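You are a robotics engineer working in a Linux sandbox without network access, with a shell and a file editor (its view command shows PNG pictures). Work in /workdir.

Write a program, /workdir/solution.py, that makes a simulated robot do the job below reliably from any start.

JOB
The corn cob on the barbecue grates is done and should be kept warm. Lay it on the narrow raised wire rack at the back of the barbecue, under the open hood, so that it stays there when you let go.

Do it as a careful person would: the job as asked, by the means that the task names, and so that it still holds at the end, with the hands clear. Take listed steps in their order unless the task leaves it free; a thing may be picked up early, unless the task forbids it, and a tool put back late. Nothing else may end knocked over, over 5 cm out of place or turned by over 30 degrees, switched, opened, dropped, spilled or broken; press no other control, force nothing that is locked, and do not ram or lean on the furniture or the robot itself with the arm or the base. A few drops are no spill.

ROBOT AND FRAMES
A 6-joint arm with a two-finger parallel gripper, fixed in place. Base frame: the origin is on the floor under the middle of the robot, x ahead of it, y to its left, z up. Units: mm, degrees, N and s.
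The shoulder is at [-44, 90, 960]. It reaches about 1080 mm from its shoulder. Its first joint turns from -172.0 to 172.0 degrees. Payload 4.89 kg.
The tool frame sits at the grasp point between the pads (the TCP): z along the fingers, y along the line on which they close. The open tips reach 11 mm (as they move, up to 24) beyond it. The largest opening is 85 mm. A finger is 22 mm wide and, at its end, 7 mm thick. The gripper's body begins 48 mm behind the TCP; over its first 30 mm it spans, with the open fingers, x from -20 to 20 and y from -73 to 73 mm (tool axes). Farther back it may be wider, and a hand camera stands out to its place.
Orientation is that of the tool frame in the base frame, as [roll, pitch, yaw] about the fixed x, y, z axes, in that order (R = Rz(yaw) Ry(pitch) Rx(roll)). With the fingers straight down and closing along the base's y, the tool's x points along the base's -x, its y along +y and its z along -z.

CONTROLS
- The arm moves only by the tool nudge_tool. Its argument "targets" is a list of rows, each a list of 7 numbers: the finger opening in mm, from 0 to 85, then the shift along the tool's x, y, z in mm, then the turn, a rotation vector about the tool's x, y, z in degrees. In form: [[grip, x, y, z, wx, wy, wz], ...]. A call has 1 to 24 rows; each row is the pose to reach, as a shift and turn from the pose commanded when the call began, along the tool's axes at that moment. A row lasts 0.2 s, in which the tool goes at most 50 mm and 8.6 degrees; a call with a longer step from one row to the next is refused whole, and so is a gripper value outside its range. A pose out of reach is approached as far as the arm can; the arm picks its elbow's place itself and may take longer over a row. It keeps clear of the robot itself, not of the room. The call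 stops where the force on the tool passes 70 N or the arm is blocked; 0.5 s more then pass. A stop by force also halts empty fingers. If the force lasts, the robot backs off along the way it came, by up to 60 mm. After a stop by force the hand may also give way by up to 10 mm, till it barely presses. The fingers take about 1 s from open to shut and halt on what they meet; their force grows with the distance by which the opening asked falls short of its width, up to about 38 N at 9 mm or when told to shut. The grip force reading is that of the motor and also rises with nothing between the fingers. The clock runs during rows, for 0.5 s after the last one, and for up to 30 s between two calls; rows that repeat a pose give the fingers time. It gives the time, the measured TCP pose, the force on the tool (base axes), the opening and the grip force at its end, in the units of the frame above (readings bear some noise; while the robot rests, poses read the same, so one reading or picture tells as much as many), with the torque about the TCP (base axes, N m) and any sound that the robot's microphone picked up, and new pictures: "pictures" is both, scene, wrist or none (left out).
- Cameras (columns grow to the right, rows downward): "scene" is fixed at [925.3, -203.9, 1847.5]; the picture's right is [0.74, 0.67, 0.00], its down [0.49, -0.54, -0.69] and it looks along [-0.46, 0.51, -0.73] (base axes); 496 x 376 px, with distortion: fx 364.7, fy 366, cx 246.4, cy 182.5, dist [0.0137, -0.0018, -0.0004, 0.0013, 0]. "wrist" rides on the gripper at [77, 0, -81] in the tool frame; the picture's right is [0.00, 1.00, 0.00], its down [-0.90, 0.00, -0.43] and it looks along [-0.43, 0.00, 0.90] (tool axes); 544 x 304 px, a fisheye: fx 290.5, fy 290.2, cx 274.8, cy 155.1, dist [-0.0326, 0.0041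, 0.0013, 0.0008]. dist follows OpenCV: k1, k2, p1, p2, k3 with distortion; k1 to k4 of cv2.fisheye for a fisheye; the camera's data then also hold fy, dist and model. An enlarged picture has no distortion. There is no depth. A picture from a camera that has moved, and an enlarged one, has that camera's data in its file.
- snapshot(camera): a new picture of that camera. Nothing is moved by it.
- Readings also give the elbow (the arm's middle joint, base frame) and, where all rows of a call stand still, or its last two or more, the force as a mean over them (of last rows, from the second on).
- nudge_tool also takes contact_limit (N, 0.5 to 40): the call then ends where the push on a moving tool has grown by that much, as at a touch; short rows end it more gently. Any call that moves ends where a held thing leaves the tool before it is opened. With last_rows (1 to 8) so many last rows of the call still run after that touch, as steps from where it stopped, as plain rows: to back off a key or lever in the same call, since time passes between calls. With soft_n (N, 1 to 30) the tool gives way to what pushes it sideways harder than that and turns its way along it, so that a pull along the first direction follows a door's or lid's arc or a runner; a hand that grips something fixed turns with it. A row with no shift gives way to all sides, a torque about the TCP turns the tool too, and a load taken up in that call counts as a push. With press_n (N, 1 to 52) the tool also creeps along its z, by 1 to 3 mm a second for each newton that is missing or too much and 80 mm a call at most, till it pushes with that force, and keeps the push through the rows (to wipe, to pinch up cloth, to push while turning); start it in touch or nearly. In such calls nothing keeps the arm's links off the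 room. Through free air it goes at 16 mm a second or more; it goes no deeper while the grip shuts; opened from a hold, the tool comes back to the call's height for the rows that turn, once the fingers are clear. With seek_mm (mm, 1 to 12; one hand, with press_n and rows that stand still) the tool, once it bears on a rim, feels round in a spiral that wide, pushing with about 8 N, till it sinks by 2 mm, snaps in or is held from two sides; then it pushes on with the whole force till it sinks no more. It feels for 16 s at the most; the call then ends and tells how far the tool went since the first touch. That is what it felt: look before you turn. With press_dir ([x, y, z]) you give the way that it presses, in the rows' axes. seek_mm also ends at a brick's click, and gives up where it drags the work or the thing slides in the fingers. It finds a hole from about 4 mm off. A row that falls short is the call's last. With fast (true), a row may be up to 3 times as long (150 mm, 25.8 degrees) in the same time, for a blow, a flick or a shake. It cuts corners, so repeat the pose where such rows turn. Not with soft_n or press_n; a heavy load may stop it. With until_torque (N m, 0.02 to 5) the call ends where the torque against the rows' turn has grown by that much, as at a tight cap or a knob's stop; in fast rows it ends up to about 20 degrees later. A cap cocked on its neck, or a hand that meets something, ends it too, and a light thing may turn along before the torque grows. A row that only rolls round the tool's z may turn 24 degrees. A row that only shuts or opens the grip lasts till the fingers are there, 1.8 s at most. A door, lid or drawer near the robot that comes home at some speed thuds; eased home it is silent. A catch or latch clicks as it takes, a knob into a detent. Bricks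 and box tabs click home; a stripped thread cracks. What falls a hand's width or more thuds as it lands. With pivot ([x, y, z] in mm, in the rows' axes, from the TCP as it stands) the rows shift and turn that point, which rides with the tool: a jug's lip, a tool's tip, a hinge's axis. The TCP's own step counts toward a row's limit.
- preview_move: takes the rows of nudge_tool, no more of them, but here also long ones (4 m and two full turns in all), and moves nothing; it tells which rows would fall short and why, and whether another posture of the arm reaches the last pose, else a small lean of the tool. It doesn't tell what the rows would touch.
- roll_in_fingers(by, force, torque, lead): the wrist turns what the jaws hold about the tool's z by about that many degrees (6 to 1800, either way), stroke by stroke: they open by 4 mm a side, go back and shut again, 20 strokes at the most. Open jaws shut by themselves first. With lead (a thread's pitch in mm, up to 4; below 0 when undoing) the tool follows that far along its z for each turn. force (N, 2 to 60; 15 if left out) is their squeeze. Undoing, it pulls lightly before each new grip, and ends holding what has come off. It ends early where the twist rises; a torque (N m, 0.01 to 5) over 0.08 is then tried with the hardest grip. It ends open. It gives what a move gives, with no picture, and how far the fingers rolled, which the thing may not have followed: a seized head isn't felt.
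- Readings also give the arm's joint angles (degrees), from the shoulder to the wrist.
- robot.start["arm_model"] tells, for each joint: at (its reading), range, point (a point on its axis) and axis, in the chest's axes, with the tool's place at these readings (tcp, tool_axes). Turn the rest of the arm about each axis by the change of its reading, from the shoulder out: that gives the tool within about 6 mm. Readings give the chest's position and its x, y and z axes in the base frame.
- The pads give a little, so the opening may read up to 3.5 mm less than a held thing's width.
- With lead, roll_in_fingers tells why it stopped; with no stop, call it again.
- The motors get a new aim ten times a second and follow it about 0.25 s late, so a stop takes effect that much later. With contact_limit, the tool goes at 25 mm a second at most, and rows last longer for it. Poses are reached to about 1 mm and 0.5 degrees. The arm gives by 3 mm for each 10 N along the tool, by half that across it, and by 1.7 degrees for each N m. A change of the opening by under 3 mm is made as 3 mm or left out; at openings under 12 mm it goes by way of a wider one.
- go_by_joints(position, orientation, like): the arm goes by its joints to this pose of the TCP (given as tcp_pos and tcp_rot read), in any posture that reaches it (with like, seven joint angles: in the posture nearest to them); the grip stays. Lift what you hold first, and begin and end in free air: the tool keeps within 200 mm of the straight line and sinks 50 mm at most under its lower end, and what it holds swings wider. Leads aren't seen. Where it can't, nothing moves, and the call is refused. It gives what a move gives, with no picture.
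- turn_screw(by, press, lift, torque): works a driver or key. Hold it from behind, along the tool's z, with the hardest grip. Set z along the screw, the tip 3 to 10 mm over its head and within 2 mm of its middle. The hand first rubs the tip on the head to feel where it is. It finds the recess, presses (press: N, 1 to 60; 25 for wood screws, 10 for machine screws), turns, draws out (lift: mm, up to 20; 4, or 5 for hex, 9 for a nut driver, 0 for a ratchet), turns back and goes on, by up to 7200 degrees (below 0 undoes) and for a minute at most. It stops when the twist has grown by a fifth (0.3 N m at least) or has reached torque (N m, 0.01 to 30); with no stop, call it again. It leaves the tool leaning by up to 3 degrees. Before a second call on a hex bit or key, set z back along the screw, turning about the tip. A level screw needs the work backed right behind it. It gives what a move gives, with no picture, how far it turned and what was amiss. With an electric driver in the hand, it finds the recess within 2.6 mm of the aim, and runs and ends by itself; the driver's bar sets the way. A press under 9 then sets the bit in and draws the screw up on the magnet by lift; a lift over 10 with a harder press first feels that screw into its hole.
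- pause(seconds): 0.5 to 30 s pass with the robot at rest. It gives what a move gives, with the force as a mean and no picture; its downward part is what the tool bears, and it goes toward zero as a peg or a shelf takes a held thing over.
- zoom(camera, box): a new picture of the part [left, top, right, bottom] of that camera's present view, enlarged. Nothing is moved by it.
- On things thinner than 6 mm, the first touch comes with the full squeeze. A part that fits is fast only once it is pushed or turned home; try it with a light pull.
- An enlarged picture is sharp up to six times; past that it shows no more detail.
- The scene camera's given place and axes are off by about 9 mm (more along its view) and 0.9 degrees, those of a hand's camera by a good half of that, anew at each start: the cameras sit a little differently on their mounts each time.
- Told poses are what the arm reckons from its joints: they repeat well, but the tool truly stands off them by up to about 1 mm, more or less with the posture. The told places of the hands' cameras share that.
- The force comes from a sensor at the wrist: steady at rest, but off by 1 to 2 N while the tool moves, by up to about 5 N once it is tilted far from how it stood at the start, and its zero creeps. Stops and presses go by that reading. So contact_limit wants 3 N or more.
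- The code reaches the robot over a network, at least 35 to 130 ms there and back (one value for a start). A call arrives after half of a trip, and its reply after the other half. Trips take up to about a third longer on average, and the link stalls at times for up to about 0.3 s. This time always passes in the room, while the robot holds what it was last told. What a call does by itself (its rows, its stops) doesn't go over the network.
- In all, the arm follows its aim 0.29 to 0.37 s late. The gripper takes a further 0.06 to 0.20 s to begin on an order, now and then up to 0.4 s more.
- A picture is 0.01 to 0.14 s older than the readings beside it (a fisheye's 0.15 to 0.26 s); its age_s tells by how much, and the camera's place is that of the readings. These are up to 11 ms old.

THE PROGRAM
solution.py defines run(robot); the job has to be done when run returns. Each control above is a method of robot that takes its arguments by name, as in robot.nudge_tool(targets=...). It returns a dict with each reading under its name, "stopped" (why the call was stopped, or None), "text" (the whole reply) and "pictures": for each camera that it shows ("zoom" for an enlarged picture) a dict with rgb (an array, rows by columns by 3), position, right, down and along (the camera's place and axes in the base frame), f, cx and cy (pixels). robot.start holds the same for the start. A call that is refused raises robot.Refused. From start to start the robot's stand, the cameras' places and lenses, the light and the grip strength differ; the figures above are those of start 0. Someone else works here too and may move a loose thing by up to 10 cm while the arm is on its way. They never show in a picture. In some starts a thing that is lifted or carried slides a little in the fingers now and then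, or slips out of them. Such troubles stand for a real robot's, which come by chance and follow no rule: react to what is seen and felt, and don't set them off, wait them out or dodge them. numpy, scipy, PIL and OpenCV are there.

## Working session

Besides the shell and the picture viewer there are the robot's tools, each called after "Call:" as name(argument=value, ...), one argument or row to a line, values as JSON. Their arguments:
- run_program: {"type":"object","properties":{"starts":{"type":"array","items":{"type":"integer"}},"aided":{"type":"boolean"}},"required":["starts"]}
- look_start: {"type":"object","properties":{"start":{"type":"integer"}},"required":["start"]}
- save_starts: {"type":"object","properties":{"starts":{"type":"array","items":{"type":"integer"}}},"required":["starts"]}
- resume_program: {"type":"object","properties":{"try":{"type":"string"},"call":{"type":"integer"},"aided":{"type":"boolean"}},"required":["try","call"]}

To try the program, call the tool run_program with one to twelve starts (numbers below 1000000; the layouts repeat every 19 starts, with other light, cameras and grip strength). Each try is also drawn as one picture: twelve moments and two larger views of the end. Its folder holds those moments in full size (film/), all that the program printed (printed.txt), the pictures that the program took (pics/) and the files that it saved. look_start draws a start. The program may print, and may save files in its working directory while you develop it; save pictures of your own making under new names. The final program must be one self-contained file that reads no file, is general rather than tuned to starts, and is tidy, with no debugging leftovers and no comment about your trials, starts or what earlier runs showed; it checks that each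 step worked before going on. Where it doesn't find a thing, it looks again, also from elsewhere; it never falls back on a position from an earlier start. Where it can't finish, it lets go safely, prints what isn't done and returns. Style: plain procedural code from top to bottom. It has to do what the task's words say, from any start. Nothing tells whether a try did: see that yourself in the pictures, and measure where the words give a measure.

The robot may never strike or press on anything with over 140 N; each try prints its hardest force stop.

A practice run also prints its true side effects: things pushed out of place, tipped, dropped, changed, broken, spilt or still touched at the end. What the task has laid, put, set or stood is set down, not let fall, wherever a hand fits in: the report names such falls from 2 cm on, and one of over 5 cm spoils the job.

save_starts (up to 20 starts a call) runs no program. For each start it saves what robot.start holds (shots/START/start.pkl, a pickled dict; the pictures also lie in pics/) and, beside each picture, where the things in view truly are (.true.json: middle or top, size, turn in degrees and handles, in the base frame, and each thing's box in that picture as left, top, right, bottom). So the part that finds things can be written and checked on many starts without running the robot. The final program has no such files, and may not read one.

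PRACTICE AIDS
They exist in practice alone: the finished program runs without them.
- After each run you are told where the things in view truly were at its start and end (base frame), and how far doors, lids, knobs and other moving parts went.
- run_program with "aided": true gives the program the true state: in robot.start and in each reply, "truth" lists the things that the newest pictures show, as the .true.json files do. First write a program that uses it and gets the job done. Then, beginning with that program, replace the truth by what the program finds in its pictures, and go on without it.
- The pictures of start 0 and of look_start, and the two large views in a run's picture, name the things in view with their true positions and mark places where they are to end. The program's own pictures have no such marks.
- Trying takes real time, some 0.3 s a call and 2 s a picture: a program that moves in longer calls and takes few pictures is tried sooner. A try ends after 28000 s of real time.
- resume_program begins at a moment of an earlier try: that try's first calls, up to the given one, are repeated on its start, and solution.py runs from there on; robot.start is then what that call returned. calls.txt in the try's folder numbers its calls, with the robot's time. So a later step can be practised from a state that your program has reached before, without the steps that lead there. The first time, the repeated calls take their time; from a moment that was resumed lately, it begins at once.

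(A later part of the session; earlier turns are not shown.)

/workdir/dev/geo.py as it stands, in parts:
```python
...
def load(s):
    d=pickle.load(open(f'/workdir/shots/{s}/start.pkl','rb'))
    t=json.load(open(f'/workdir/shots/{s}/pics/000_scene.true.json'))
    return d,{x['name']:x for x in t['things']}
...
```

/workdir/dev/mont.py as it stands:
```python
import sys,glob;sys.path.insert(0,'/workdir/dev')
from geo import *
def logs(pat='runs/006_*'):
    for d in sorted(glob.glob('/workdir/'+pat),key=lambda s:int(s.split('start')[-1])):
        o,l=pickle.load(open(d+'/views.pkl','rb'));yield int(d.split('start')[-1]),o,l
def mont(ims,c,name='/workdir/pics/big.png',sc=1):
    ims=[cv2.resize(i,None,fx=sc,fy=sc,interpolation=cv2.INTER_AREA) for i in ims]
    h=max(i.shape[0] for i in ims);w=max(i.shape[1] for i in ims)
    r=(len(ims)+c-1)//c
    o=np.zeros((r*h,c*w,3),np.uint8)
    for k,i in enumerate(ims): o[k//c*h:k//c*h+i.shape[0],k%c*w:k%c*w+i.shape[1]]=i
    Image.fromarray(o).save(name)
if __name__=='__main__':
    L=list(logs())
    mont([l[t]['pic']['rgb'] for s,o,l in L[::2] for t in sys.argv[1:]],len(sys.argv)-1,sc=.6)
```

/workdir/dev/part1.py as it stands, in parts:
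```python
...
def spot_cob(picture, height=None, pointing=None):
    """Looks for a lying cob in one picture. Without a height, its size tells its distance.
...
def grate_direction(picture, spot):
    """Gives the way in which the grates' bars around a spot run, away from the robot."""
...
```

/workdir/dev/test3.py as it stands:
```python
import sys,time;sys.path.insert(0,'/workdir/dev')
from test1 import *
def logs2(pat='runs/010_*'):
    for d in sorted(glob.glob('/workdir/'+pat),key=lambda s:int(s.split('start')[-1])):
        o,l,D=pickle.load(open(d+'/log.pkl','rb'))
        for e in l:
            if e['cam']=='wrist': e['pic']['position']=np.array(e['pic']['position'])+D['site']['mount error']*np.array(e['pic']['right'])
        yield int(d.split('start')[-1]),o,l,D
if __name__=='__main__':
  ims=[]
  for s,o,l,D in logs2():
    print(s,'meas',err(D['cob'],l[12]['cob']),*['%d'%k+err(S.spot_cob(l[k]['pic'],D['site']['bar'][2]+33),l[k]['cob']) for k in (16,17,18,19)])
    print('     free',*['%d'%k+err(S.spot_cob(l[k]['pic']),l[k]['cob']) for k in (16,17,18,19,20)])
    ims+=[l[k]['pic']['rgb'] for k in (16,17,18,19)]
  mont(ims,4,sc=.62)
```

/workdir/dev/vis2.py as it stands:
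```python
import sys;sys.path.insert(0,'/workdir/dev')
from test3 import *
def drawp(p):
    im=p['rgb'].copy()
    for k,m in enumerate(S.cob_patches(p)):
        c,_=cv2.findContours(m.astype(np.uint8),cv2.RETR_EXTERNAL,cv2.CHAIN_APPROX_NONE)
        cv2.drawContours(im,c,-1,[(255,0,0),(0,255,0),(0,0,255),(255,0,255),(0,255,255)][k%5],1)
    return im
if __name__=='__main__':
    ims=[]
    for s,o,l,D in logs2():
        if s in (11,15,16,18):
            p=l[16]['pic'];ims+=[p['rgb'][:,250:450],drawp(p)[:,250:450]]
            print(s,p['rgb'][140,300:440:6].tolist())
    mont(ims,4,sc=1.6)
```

View /workdir/pics/big.png

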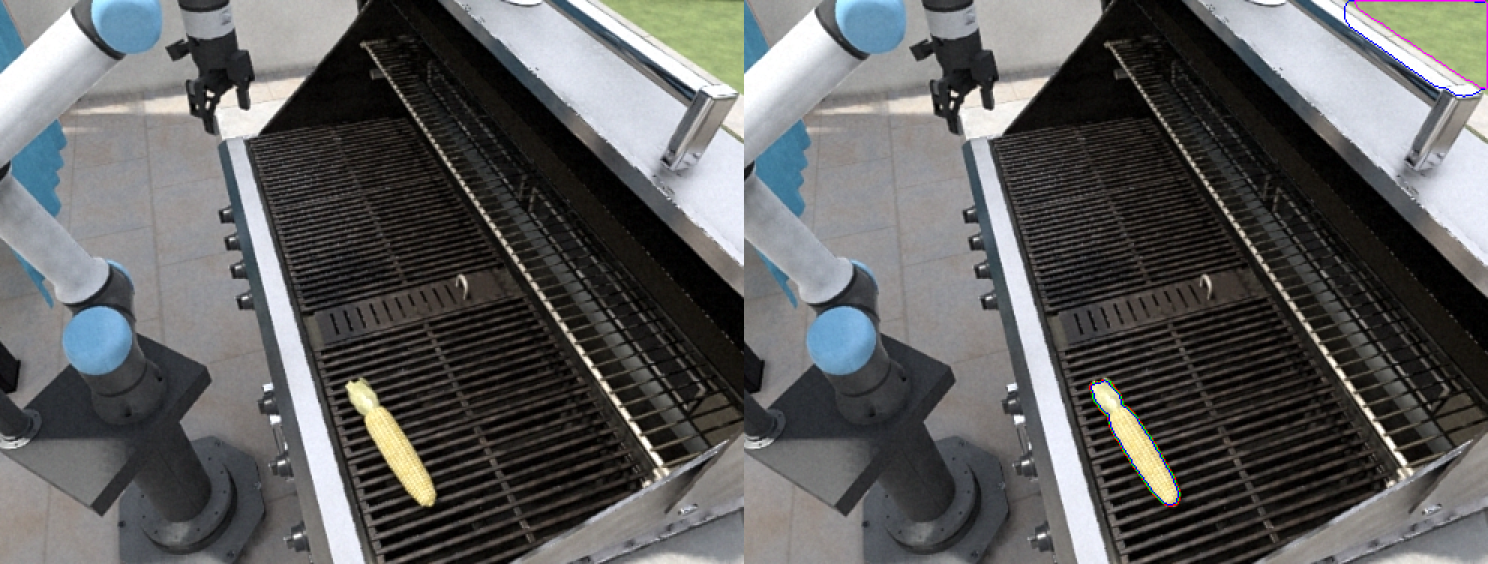

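Call:
run_program(
  starts=[1001,1002,1003,1004,1005,1006,1007,1008],
)

```text
start 1001: the program ran to its end; ended at 111 s after 76 calls; force stops 0; side effects: none; picture: runs/012_start1001/film.png
truly, at the start (base frame, mm): corn cob middle [644.0, 89.0, 960.0], turned -33.0 degrees; warming rack middle [618.0, 629.0, 1185.0], turned -45.0 degrees
truly, at the end (base frame, mm): corn cob middle [683.0, 550.0, 1205.0], turned -47.0 degrees; warming rack middle [618.0, 629.0, 1185.0], turned -45.0 degrees; smoker lid middle [549.0, 417.0, 949.0], turned -45.0 degrees; smoker box middle [549.0, 417.0, 903.0], turned -45.0 degrees; grill grate middle [671.0, 295.0, 925.0], turned -45.0 degrees; grill hood middle [669.0, 678.0, 1358.0], turned to 95.0 degrees (shut 0.0, open 95.0); grill grate middle [391.0, 575.0, 925.0], turned -45.0 degrees
truly, parts that move: grill hood turns from 0 (shut) to 95 (open) degrees: 95 at the start, 95 to 95 on the way, 95 at the end; fourth burner knob turns from 0 (shut) to 180 (open) degrees: 0 at the start, 0 to 0 on the way, 0 at the end; third burner knob turns from 0 (shut) to 180 (open) degrees: 0 at the start, 0 to 0 on the way, 0 at the end; right igniter button slides from 0 (shut) to 5 (open) mm: -0 at the start, -0 to -0 on the way, -0 at the end; right rear burner knob turns from 0 (shut) to 180 (open) degrees: 0 at the start, 0 to 0 on the way, 0 at the end; left igniter button slides from 0 (shut) to 5 (open) mm: -0 at the start, -0 to -0 on the way, -0 at the end; grill drip tray slides from 0 (shut) to 440 (open) mm: 0 at the start, 0 to 0 on the way, 0 at the end
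Done: the cob lies on the warming rack.
survey+ find+ measure+ reach=True STOP(t77 touch v832 z1216 w48) touch=True find+ nudge find+ stays=True
bar v 801.3 z 1171.3 yaw 0.0 mount 2.2 q [[4.6, 4.2], [5.2, 4.4]]

start 1002: the program ran to its end; ended at 112 s after 76 calls; force stops 0; side effects: none; picture: runs/012_start1002/film.png
truly, at the start (base frame, mm): corn cob middle [609.0, 195.0, 960.0], turned -33.0 degrees; warming rack middle [582.0, 735.0, 1185.0], turned -45.0 degrees
truly, at the end (base frame, mm): corn cob middle [718.0, 572.0, 1205.0], turned -47.0 degrees; warming rack middle [582.0, 735.0, 1185.0], turned -45.0 degrees; grill grate middle [636.0, 402.0, 925.0], turned -45.0 degrees; smoker lid middle [514.0, 523.0, 949.0], turned -45.0 degrees; smoker box middle [514.0, 523.0, 903.0], turned -45.0 degrees
truly, parts that move: grill hood turns from 0 (shut) to 95 (open) degrees: 95 at the start, 95 to 95 on the way, 95 at the end; right igniter button slides from 0 (shut) to 5 (open) mm: -0 at the start, -0 to -0 on the way, -0 at the end; right rear burner knob turns from 0 (shut) to 180 (open) degrees: 0 at the start, 0 to 0 on the way, 0 at the end; fourth burner knob turns from 0 (shut) to 180 (open) degrees: 0 at the start, 0 to 0 on the way, 0 at the end; third burner knob turns from 0 (shut) to 180 (open) degrees: 0 at the start, 0 to 0 on the way, 0 at the end
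Done: the cob lies on the warming rack.
survey+ find+ measure+ reach=True STOP(t78 touch v881 z1215 w48) touch=True find+ nudge find+ stays=True
bar v 848.7 z 1171.2 yaw -0.4 mount 5.2 q [[5.0, 4.1], [5.5, 4.5]]

start 1003: the program ran to its end; ended at 114 s after 78 calls; force stops 0; side effects: none; picture: runs/012_start1003/film.png
truly, at the start (base frame, mm): corn cob middle [680.0, 125.0, 960.0], turned -33.0 degrees; warming rack middle [653.0, 664.0, 1185.0], turned -45.0 degrees
truly, at the end (base frame, mm): corn cob middle [710.0, 585.0, 1205.0], turned -44.0 degrees; warming rack middle [653.0, 664.0, 1185.0], turned -45.0 degrees; smoker lid middle [585.0, 453.0, 949.0], turned -45.0 degrees; smoker box middle [585.0, 453.0, 903.0], turned -45.0 degrees; grill grate middle [707.0, 331.0, 925.0], turned -45.0 degrees; grill hood middle [704.0, 713.0, 1358.0], turned to 95.0 degrees (shut 0.0, open 95.0); grill grate middle [426.0, 611.0, 925.0], turned -45.0 degrees
truly, parts that move: grill hood turns from 0 (shut) to 95 (open) degrees: 95 at the start, 95 to 95 on the way, 95 at the end; fourth burner knob turns from 0 (shut) to 180 (open) degrees: 0 at the start, 0 to 0 on the way, 0 at the end; third burner knob turns from 0 (shut) to 180 (open) degrees: 0 at the start, 0 to 0 on the way, 0 at the end; right igniter button slides from 0 (shut) to 5 (open) mm: -0 at the start, -0 to -0 on the way, -0 at the end; right rear burner knob turns from 0 (shut) to 180 (open) degrees: 0 at the start, 0 to 0 on the way, 0 at the end; left igniter button slides from 0 (shut) to 5 (open) mm: -0 at the start, -0 to -0 on the way, -0 at the end; grill drip tray slides from 0 (shut) to 440 (open) mm: 0 at the start, 0 to 0 on the way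, 0 at the end
Done: the cob lies on the warming rack.
survey+ find+ measure+ reach=True STOP(t80 touch v882 z1216 w48) touch=True find+ nudge find+ stays=True
bar v 850.6 z 1171.4 yaw 0.0 mount 1.5 q [[6.5, 3.0], [7.0, 3.3]]

start 1004: the program ran to its end; ended at 118 s after 76 calls; force stops 0; side effects: none; picture: runs/012_start1004/film.png
truly, at the start (base frame, mm): corn cob middle [644.0, 89.0, 960.0], turned -33.0 degrees; warming rack middle [618.0, 629.0, 1185.0], turned -45.0 degrees
truly, at the end (base frame, mm): corn cob middle [668.0, 547.0, 1205.0], turned -46.0 degrees; warming rack middle [618.0, 629.0, 1185.0], turned -45.0 degrees; smoker lid middle [549.0, 417.0, 949.0], turned -45.0 degrees; smoker box middle [549.0, 417.0, 903.0], turned -45.0 degrees; grill grate middle [671.0, 295.0, 925.0], turned -45.0 degrees; grill hood middle [669.0, 678.0, 1358.0], turned to 95.0 degrees (shut 0.0, open 95.0); grill grate middle [391.0, 575.0, 925.0], turned -45.0 degrees
truly, parts that move: grill hood turns from 0 (shut) to 95 (open) degrees: 95 at the start, 95 to 95 on the way, 95 at the end; right rear burner knob turns from 0 (shut) to 180 (open) degrees: 0 at the start, 0 to 0 on the way, 0 at the end; fourth burner knob turns from 0 (shut) to 180 (open) degrees: 0 at the start, 0 to 0 on the way, 0 at the end; third burner knob turns from 0 (shut) to 180 (open) degrees: 0 at the start, 0 to 0 on the way, 0 at the end; right igniter button slides from 0 (shut) to 5 (open) mm: -0 at the start, -0 to -0 on the way, -0 at the end; grill drip tray slides from 0 (shut) to 440 (open) mm: 0 at the start, 0 to 0 on the way, 0 at the end
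Done: the cob lies on the warming rack.
survey+ find+ measure+ reach=True STOP(t82 touch v831 z1215 w48) touch=True find+ nudge find+ stays=True
bar v 798.5 z 1171.1 yaw 0.4 mount 2.2 q [[5.6, 3.4], [5.9, 3.9]]

start 1005: the program ran to its end; ended at 114 s after 76 calls; force stops 0; side effects: none; picture: runs/012_start1005/film.png
truly, at the start (base frame, mm): corn cob middle [644.0, 89.0, 960.0], turned -33.0 degrees; warming rack middle [618.0, 629.0, 1185.0], turned -45.0 degrees
truly, at the end (base frame, mm): corn cob middle [675.0, 545.0, 1205.0], turned -47.0 degrees; warming rack middle [618.0, 629.0, 1185.0], turned -45.0 degrees; smoker lid middle [549.0, 417.0, 949.0], turned -45.0 degrees; smoker box middle [549.0, 417.0, 903.0], turned -45.0 degrees; grill grate middle [671.0, 295.0, 925.0], turned -45.0 degrees; grill hood middle [669.0, 678.0, 1358.0], turned to 95.0 degrees (shut 0.0, open 95.0); grill grate middle [391.0, 575.0, 925.0], turned -45.0 degrees
truly, parts that move: grill hood turns from 0 (shut) to 95 (open) degrees: 95 at the start, 95 to 95 on the way, 95 at the end; right rear burner knob turns from 0 (shut) to 180 (open) degrees: 0 at the start, 0 to 0 on the way, 0 at the end; fourth burner knob turns from 0 (shut) to 180 (open) degrees: 0 at the start, 0 to 0 on the way, 0 at the end; third burner knob turns from 0 (shut) to 180 (open) degrees: 0 at the start, 0 to 0 on the way, 0 at the end; right igniter button slides from 0 (shut) to 5 (open) mm: -0 at the start, -0 to -0 on the way, -0 at the end; left igniter button slides from 0 (shut) to 5 (open) mm: -0 at the start, -0 to -0 on the way, -0 at the end; grill drip tray slides from 0 (shut) to 440 (open) mm: 0 at the start, 0 to 0 on the way, 0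 at the end
Done: the cob lies on the warming rack.
survey+ find+ measure+ reach=True STOP(t80 touch v833 z1216 w48) touch=True find+ nudge find+ stays=True
bar v 800.3 z 1172.6 yaw 0.0 mount 1.5 q [[5.6, 3.7], [6.0, 4.2]]

start 1006: the program ran to its end; ended at 7 s after 5 calls; force stops 0; side effects: none; picture: runs/012_start1006/film.png
truly, at the start (base frame, mm): corn cob middle [644.0, 89.0, 960.0], turned -33.0 degrees; warming rack middle [618.0, 629.0, 1185.0], turned -45.0 degrees
truly, at the end (base frame, mm): corn cob middle [644.0, 89.0, 960.0], turned -33.0 degrees; warming rack middle [618.0, 629.0, 1185.0], turned -45.0 degrees
Not done: the cob is not known to lie safely on the warming rack; the arm did not get where it should (out of reach).
give

start 1007: the program ran to its end; ended at 112 s after 76 calls; force stops 0; side effects: none; picture: runs/012_start1007/film.png
truly, at the start (base frame, mm): corn cob middle [609.0, 125.0, 960.0], turned -33.0 degrees; warming rack middle [583.0, 664.0, 1185.0], turned -45.0 degrees
truly, at the end (base frame, mm): corn cob middle [671.0, 552.0, 1205.0], turned -36.0 degrees; warming rack middle [583.0, 664.0, 1185.0], turned -45.0 degrees; smoker lid middle [514.0, 453.0, 949.0], turned -45.0 degrees; grill grate middle [636.0, 331.0, 925.0], turned -45.0 degrees; smoker box middle [514.0, 453.0, 903.0], turned -45.0 degrees; grill hood middle [634.0, 713.0, 1358.0], turned to 95.0 degrees (shut 0.0, open 95.0)
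truly, parts that move: grill hood turns from 0 (shut) to 95 (open) degrees: 95 at the start, 95 to 95 on the way, 95 at the end; right rear burner knob turns from 0 (shut) to 180 (open) degrees: 0 at the start, 0 to 0 on the way, 0 at the end; fourth burner knob turns from 0 (shut) to 180 (open) degrees: 0 at the start, 0 to 0 on the way, 0 at the end; third burner knob turns from 0 (shut) to 180 (open) degrees: 0 at the start, 0 to 0 on the way, 0 at the end; right igniter button slides from 0 (shut) to 5 (open) mm: -0 at the start, -0 to -0 on the way, -0 at the end
Done: the cob lies on the warming rack.
survey+ find+ measure+ reach=True STOP(t78 touch v830 z1214 w48) touch=True find+ nudge find+ stays=True
bar v 797.4 z 1170.3 yaw 0.0 mount -6.0 q [[6.0, 3.6], [6.3, 4.1]]

start 1008: the program ran to its end; ended at 115 s after 76 calls; force stops 0; side effects: none; picture: runs/012_start1008/film.png
truly, at the start (base frame, mm): corn cob middle [786.0, 89.0, 960.0], turned -33.0 degrees; warming rack middle [759.0, 629.0, 1185.0], turned -45.0 degrees
truly, at the end (base frame, mm): corn cob middle [741.0, 623.0, 1205.0], turned -40.0 degrees; warming rack middle [759.0, 629.0, 1185.0], turned -45.0 degrees; smoker lid middle [691.0, 417.0, 949.0], turned -45.0 degrees; grill grate middle [533.0, 575.0, 925.0], turned -45.0 degrees; grill hood middle [810.0, 678.0, 1358.0], turned to 95.0 degrees (shut 0.0, open 95.0); smoker box middle [691.0, 417.0, 903.0], turned -45.0 degrees
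truly, parts that move: grill hood turns from 0 (shut) to 95 (open) degrees: 95 at the start, 95 to 95 on the way, 95 at the end; right igniter button slides from 0 (shut) to 5 (open) mm: -0 at the start, -0 to -0 on the way, -0 at the end; right rear burner knob turns from 0 (shut) to 180 (open) degrees: 0 at the start, 0 to 0 on the way, 0 at the end; fourth burner knob turns from 0 (shut) to 180 (open) degrees: 0 at the start, 0 to 0 on the way, 0 at the end; third burner knob turns from 0 (shut) to 180 (open) degrees: 0 at the start, 0 to 0 on the way, 0 at the end; grill drip tray slides from 0 (shut) to 440 (open) mm: 0 at the start, 0 to 0 on the way, 0 at the end
Done: the cob lies on the warming rack.
survey+ find+ measure+ reach=True STOP(t80 touch v933 z1215 w48) touch=True find+ nudge find+ stays=True
bar v 900.0 z 1171.6 yaw 0.4 mount -1.5 q [[7.3, 2.5], [6.9, 3.0]]
```

```bash
cd /workdir; cat > dev/chk.py <<'E'
import sys;sys.path.insert(0,'/workdir/dev')
from vis2 import *
ims=[]
for r in ('012_start1006','012_start1003'):
    o,l,D=pickle.load(open(f'/workdir/runs/{r}/log.pkl','rb'))
    p=l[0]['pic'];c=S.spot_cob(p);print(c and (c['centre'],c['match']),c and S.grate_direction(p,c['centre']-25*Z),p['position'])
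    ims.append(drawp(p))
mont(ims,2,sc=1.5)
E
python3 dev/chk.py; cat runs/012_start1006/calls.txt
```

```text
(array([ 709.85633018,   65.20722048, 1779.6699101 ]), np.float64(0.8992307992480304)) [ 0.69614584 -0.71790039  0.        ] [ 711.3 -269.8 1911.2]
(array([ 795.22406835, -428.28709589, 1772.62062264]), np.float64(0.9742862057147629)) None [ 964.9 -719.  1849.1]
1 0.1 s snapshot
2 3.1 s nudge_tool
3 4.3 s nudge_tool
4 5.3 s nudge_tool
5 6.5 s nudge_tool
```

View /workdir/pics/big.png

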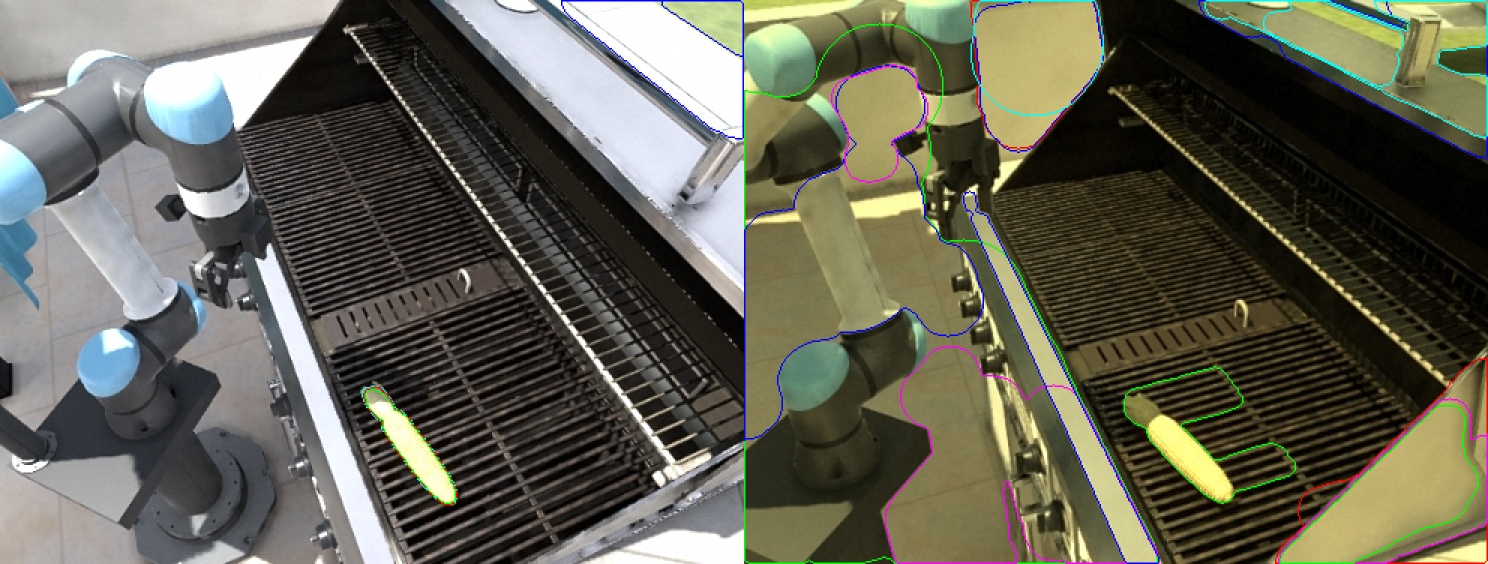

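View /workdir/runs/012_start1006/film.png

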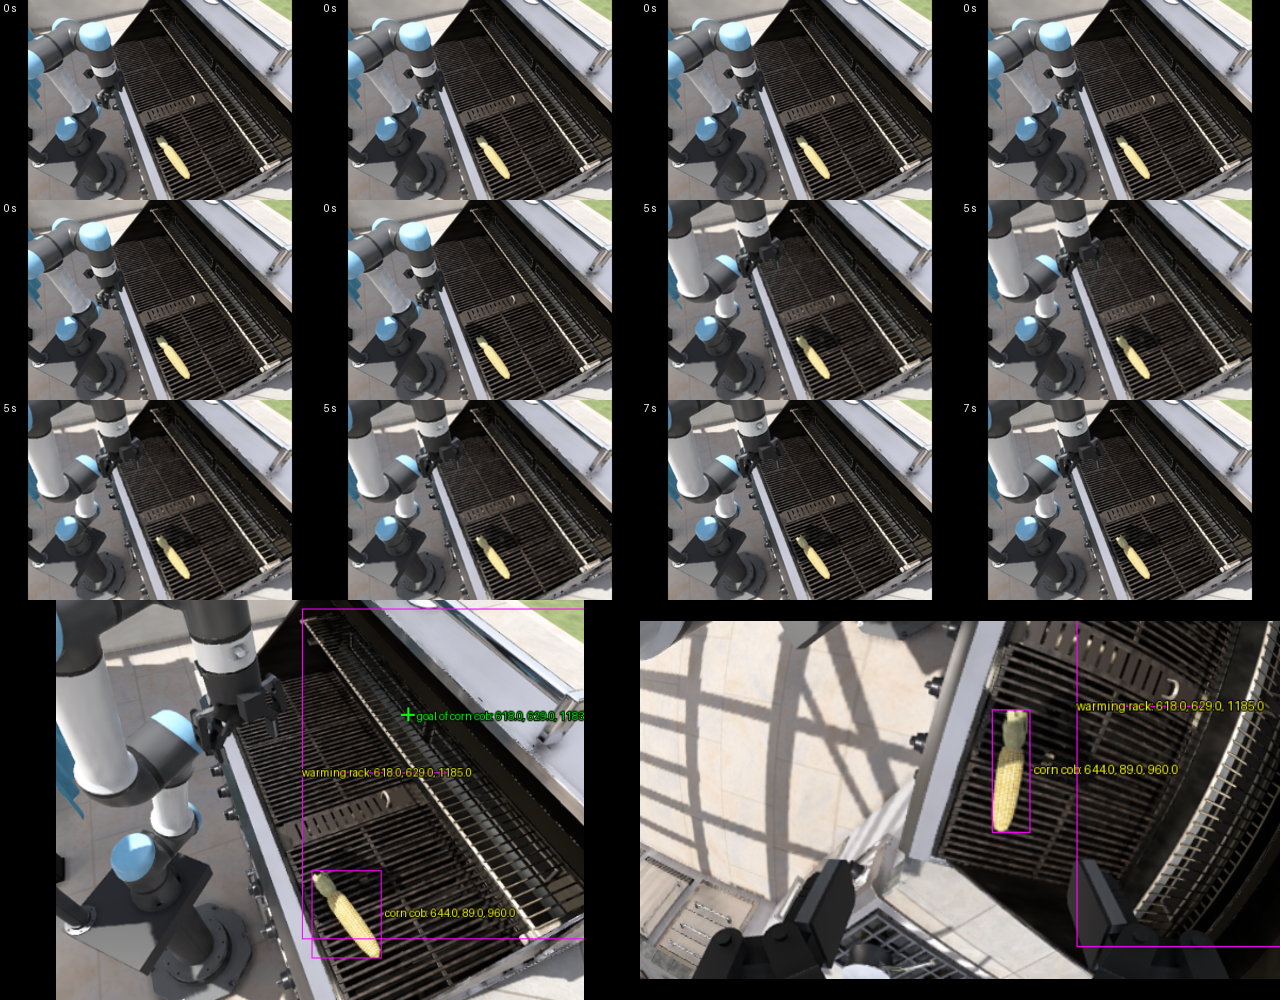

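Call:
save_starts(
  starts=[2000,2001,2002,2003,2004,2005,2006,2007,2008,2009,2010,2011,2012,2013,2014,2015,2016,2017,1003,1006],
)

```text
shots/2000: start.pkl, pics/000_scene.true.json, pics/000_wrist.true.json
shots/2001: start.pkl, pics/000_scene.true.json, pics/000_wrist.true.json
shots/2002: start.pkl, pics/000_scene.true.json, pics/000_wrist.true.json
shots/2003: start.pkl, pics/000_scene.true.json, pics/000_wrist.true.json
shots/2004: start.pkl, pics/000_scene.true.json, pics/000_wrist.true.json
shots/2005: start.pkl, pics/000_scene.true.json, pics/000_wrist.true.json
shots/2006: start.pkl, pics/000_scene.true.json, pics/000_wrist.true.json
shots/2007: start.pkl, pics/000_scene.true.json, pics/000_wrist.true.json
shots/2008: start.pkl, pics/000_scene.true.json, pics/000_wrist.true.json
shots/2009: start.pkl, pics/000_scene.true.json, pics/000_wrist.true.json
shots/2010: start.pkl, pics/000_scene.true.json, pics/000_wrist.true.json
shots/2011: start.pkl, pics/000_scene.true.json, pics/000_wrist.true.json
shots/2012: start.pkl, pics/000_scene.true.json, pics/000_wrist.true.json
shots/2013: start.pkl, pics/000_scene.true.json, pics/000_wrist.true.json
shots/2014: start.pkl, pics/000_scene.true.json, pics/000_wrist.true.json
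shots/2015: start.pkl, pics/000_scene.true.json, pics/000_wrist.true.json
shots/2016: start.pkl, pics/000_scene.true.json, pics/000_wrist.true.json
shots/2017: start.pkl, pics/000_scene.true.json, pics/000_wrist.true.json
shots/1003: start.pkl, pics/000_scene.true.json, pics/000_wrist.true.json
shots/1006: start.pkl, pics/000_scene.true.json, pics/000_wrist.true.json
```

Call:
save_starts(
  starts=[2018,2019,2020,2021,2022,2023,2024,2025,2026,2027,2028,2029,2030,2031,2032,2033,2034,2035,2036,606],
)

```text
shots/2018: start.pkl, pics/000_scene.true.json, pics/000_wrist.true.json
shots/2019: start.pkl, pics/000_scene.true.json, pics/000_wrist.true.json
shots/2020: start.pkl, pics/000_scene.true.json, pics/000_wrist.true.json
shots/2021: start.pkl, pics/000_scene.true.json, pics/000_wrist.true.json
shots/2022: start.pkl, pics/000_scene.true.json, pics/000_wrist.true.json
shots/2023: start.pkl, pics/000_scene.true.json, pics/000_wrist.true.json
shots/2024: start.pkl, pics/000_scene.true.json, pics/000_wrist.true.json
shots/2025: start.pkl, pics/000_scene.true.json, pics/000_wrist.true.json
shots/2026: start.pkl, pics/000_scene.true.json, pics/000_wrist.true.json
shots/2027: start.pkl, pics/000_scene.true.json, pics/000_wrist.true.json
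shots/2028: start.pkl, pics/000_scene.true.json, pics/000_wrist.true.json
shots/2029: start.pkl, pics/000_scene.true.json, pics/000_wrist.true.json
shots/2030: start.pkl, pics/000_scene.true.json, pics/000_wrist.true.json
shots/2031: start.pkl, pics/000_scene.true.json, pics/000_wrist.true.json
shots/2032: start.pkl, pics/000_scene.true.json, pics/000_wrist.true.json
shots/2033: start.pkl, pics/000_scene.true.json, pics/000_wrist.true.json
shots/2034: start.pkl, pics/000_scene.true.json, pics/000_wrist.true.json
shots/2035: start.pkl, pics/000_scene.true.json, pics/000_wrist.true.json
shots/2036: start.pkl, pics/000_scene.true.json, pics/000_wrist.true.json
shots/606: start.pkl, pics/000_scene.true.json, pics/000_wrist.true.json
```

Call:
save_starts(
  starts=[2037,2038,2039,2040,2041,2042,2043,2044,2045,2046,2047,2048,2049,2050,2051,2052,2053,2054,2055,2056],
)

```text
shots/2037: start.pkl, pics/000_scene.true.json, pics/000_wrist.true.json
shots/2038: start.pkl, pics/000_scene.true.json, pics/000_wrist.true.json
shots/2039: start.pkl, pics/000_scene.true.json, pics/000_wrist.true.json
shots/2040: start.pkl, pics/000_scene.true.json, pics/000_wrist.true.json
shots/2041: start.pkl, pics/000_scene.true.json, pics/000_wrist.true.json
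shots/2042: start.pkl, pics/000_scene.true.json, pics/000_wrist.true.json
shots/2043: start.pkl, pics/000_scene.true.json, pics/000_wrist.true.json
shots/2044: start.pkl, pics/000_scene.true.json, pics/000_wrist.true.json
shots/2045: start.pkl, pics/000_scene.true.json, pics/000_wrist.true.json
shots/2046: start.pkl, pics/000_scene.true.json, pics/000_wrist.true.json
shots/2047: start.pkl, pics/000_scene.true.json, pics/000_wrist.true.json
shots/2048: start.pkl, pics/000_scene.true.json, pics/000_wrist.true.json
shots/2049: start.pkl, pics/000_scene.true.json, pics/000_wrist.true.json
shots/2050: start.pkl, pics/000_scene.true.json, pics/000_wrist.true.json
shots/2051: start.pkl, pics/000_scene.true.json, pics/000_wrist.true.json
shots/2052: start.pkl, pics/000_scene.true.json, pics/000_wrist.true.json
shots/2053: start.pkl, pics/000_scene.true.json, pics/000_wrist.true.json
shots/2054: start.pkl, pics/000_scene.true.json, pics/000_wrist.true.json
shots/2055: start.pkl, pics/000_scene.true.json, pics/000_wrist.true.json
shots/2056: start.pkl, pics/000_scene.true.json, pics/000_wrist.true.json
```

Call:
save_starts(
  starts=[2057,2058,2059,2060,2061,2062,2063,2064,2065,2066,2067,2068,2069,2070,2071,2072,2073,2074,2075,2076],
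)

```text
shots/2057: start.pkl, pics/000_scene.true.json, pics/000_wrist.true.json
shots/2058: start.pkl, pics/000_scene.true.json, pics/000_wrist.true.json
shots/2059: start.pkl, pics/000_scene.true.json, pics/000_wrist.true.json
shots/2060: start.pkl, pics/000_scene.true.json, pics/000_wrist.true.json
shots/2061: start.pkl, pics/000_scene.true.json, pics/000_wrist.true.json
shots/2062: start.pkl, pics/000_scene.true.json, pics/000_wrist.true.json
shots/2063: start.pkl, pics/000_scene.true.json, pics/000_wrist.true.json
shots/2064: start.pkl, pics/000_scene.true.json, pics/000_wrist.true.json
shots/2065: start.pkl, pics/000_scene.true.json, pics/000_wrist.true.json
shots/2066: start.pkl, pics/000_scene.true.json, pics/000_wrist.true.json
shots/2067: start.pkl, pics/000_scene.true.json, pics/000_wrist.true.json
shots/2068: start.pkl, pics/000_scene.true.json, pics/000_wrist.true.json
shots/2069: start.pkl, pics/000_scene.true.json, pics/000_wrist.true.json
shots/2070: start.pkl, pics/000_scene.true.json, pics/000_wrist.true.json
shots/2071: start.pkl, pics/000_scene.true.json, pics/000_wrist.true.json
shots/2072: start.pkl, pics/000_scene.true.json, pics/000_wrist.true.json
shots/2073: start.pkl, pics/000_scene.true.json, pics/000_wrist.true.json
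shots/2074: start.pkl, pics/000_scene.true.json, pics/000_wrist.true.json
shots/2075: start.pkl, pics/000_scene.true.json, pics/000_wrist.true.json
shots/2076: start.pkl, pics/000_scene.true.json, pics/000_wrist.true.json
```

Call:
save_starts(
  starts=[2077,2078,2079,2080,2081,2082,2083,2084,2085,2086,2087,2088,2089,2090,2091,2092,2093,2094,2095,2096],
)

```text
shots/2077: start.pkl, pics/000_scene.true.json, pics/000_wrist.true.json
shots/2078: start.pkl, pics/000_scene.true.json, pics/000_wrist.true.json
shots/2079: start.pkl, pics/000_scene.true.json, pics/000_wrist.true.json
shots/2080: start.pkl, pics/000_scene.true.json, pics/000_wrist.true.json
shots/2081: start.pkl, pics/000_scene.true.json, pics/000_wrist.true.json
shots/2082: start.pkl, pics/000_scene.true.json, pics/000_wrist.true.json
shots/2083: start.pkl, pics/000_scene.true.json, pics/000_wrist.true.json
shots/2084: start.pkl, pics/000_scene.true.json, pics/000_wrist.true.json
shots/2085: start.pkl, pics/000_scene.true.json, pics/000_wrist.true.json
shots/2086: start.pkl, pics/000_scene.true.json, pics/000_wrist.true.json
shots/2087: start.pkl, pics/000_scene.true.json, pics/000_wrist.true.json
shots/2088: start.pkl, pics/000_scene.true.json, pics/000_wrist.true.json
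shots/2089: start.pkl, pics/000_scene.true.json, pics/000_wrist.true.json
shots/2090: start.pkl, pics/000_scene.true.json, pics/000_wrist.true.json
shots/2091: start.pkl, pics/000_scene.true.json, pics/000_wrist.true.json
shots/2092: start.pkl, pics/000_scene.true.json, pics/000_wrist.true.json
shots/2093: start.pkl, pics/000_scene.true.json, pics/000_wrist.true.json
shots/2094: start.pkl, pics/000_scene.true.json, pics/000_wrist.true.json
shots/2095: start.pkl, pics/000_scene.true.json, pics/000_wrist.true.json
shots/2096: start.pkl, pics/000_scene.true.json, pics/000_wrist.true.json
```

```bash
cd /workdir; cat > dev/casts.py <<'E'
import sys,os;sys.path.insert(0,'/workdir/dev')
from mont import *
SS=sorted(int(x) for x in os.listdir('/workdir/shots'))
def cast(im):
    f=im.reshape(-1,3).astype(float);m=(f.max(1)<240)&(f.min(1)>25)
    return np.median(f[m]/f[m][:,1:2],0)
if __name__=='__main__':
  ims=[]
  for cam in ('scene','wrist'):
    R=[(s,load(s)[0]['pictures'][cam]['rgb']) for s in SS]
    C=np.array([cast(i) for s,i in R]);Bm=np.array([np.median(i) for s,i in R])
    print(cam,'r/g',np.percentile(C[:,0],[0,5,50,95,100]).round(2),'b/g',np.percentile(C[:,2],[0,5,50,95,100]).round(2),'median',np.percentile(Bm,[0,5,50,95,100]))
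    pick=list(np.argsort(C[:,2])[:3])+list(np.argsort(C[:,2])[-2:])+[np.argmin(C[:,0]),np.argmax(C[:,0])]+list(np.argsort(Bm)[:2])+[np.argmax(Bm)]
    print([R[k][0] for k in pick]);ims+=[R[k][1] for k in pick]
  mont(ims,5,sc=.62)
E
python3 dev/casts.py
```

```text
scene r/g [0.71 0.97 1.03 1.1  1.17] b/g [0.64 0.92 0.97 1.05 1.18] median [ 34.   46.9  74.  110.1 135. ]
[1003, 2072, 2061, 2048, 2025, 2025, 2072, 2030, 2019, 2015]
wrist r/g [0.92 1.   1.06 1.12 1.18] b/g [0.87 0.91 0.96 1.02 1.05] median [ 44.   49.   67.  131.1 179. ]
[2028, 2050, 2065, 2048, 2094, 2092, 2050, 18, 2017, 2057]
```

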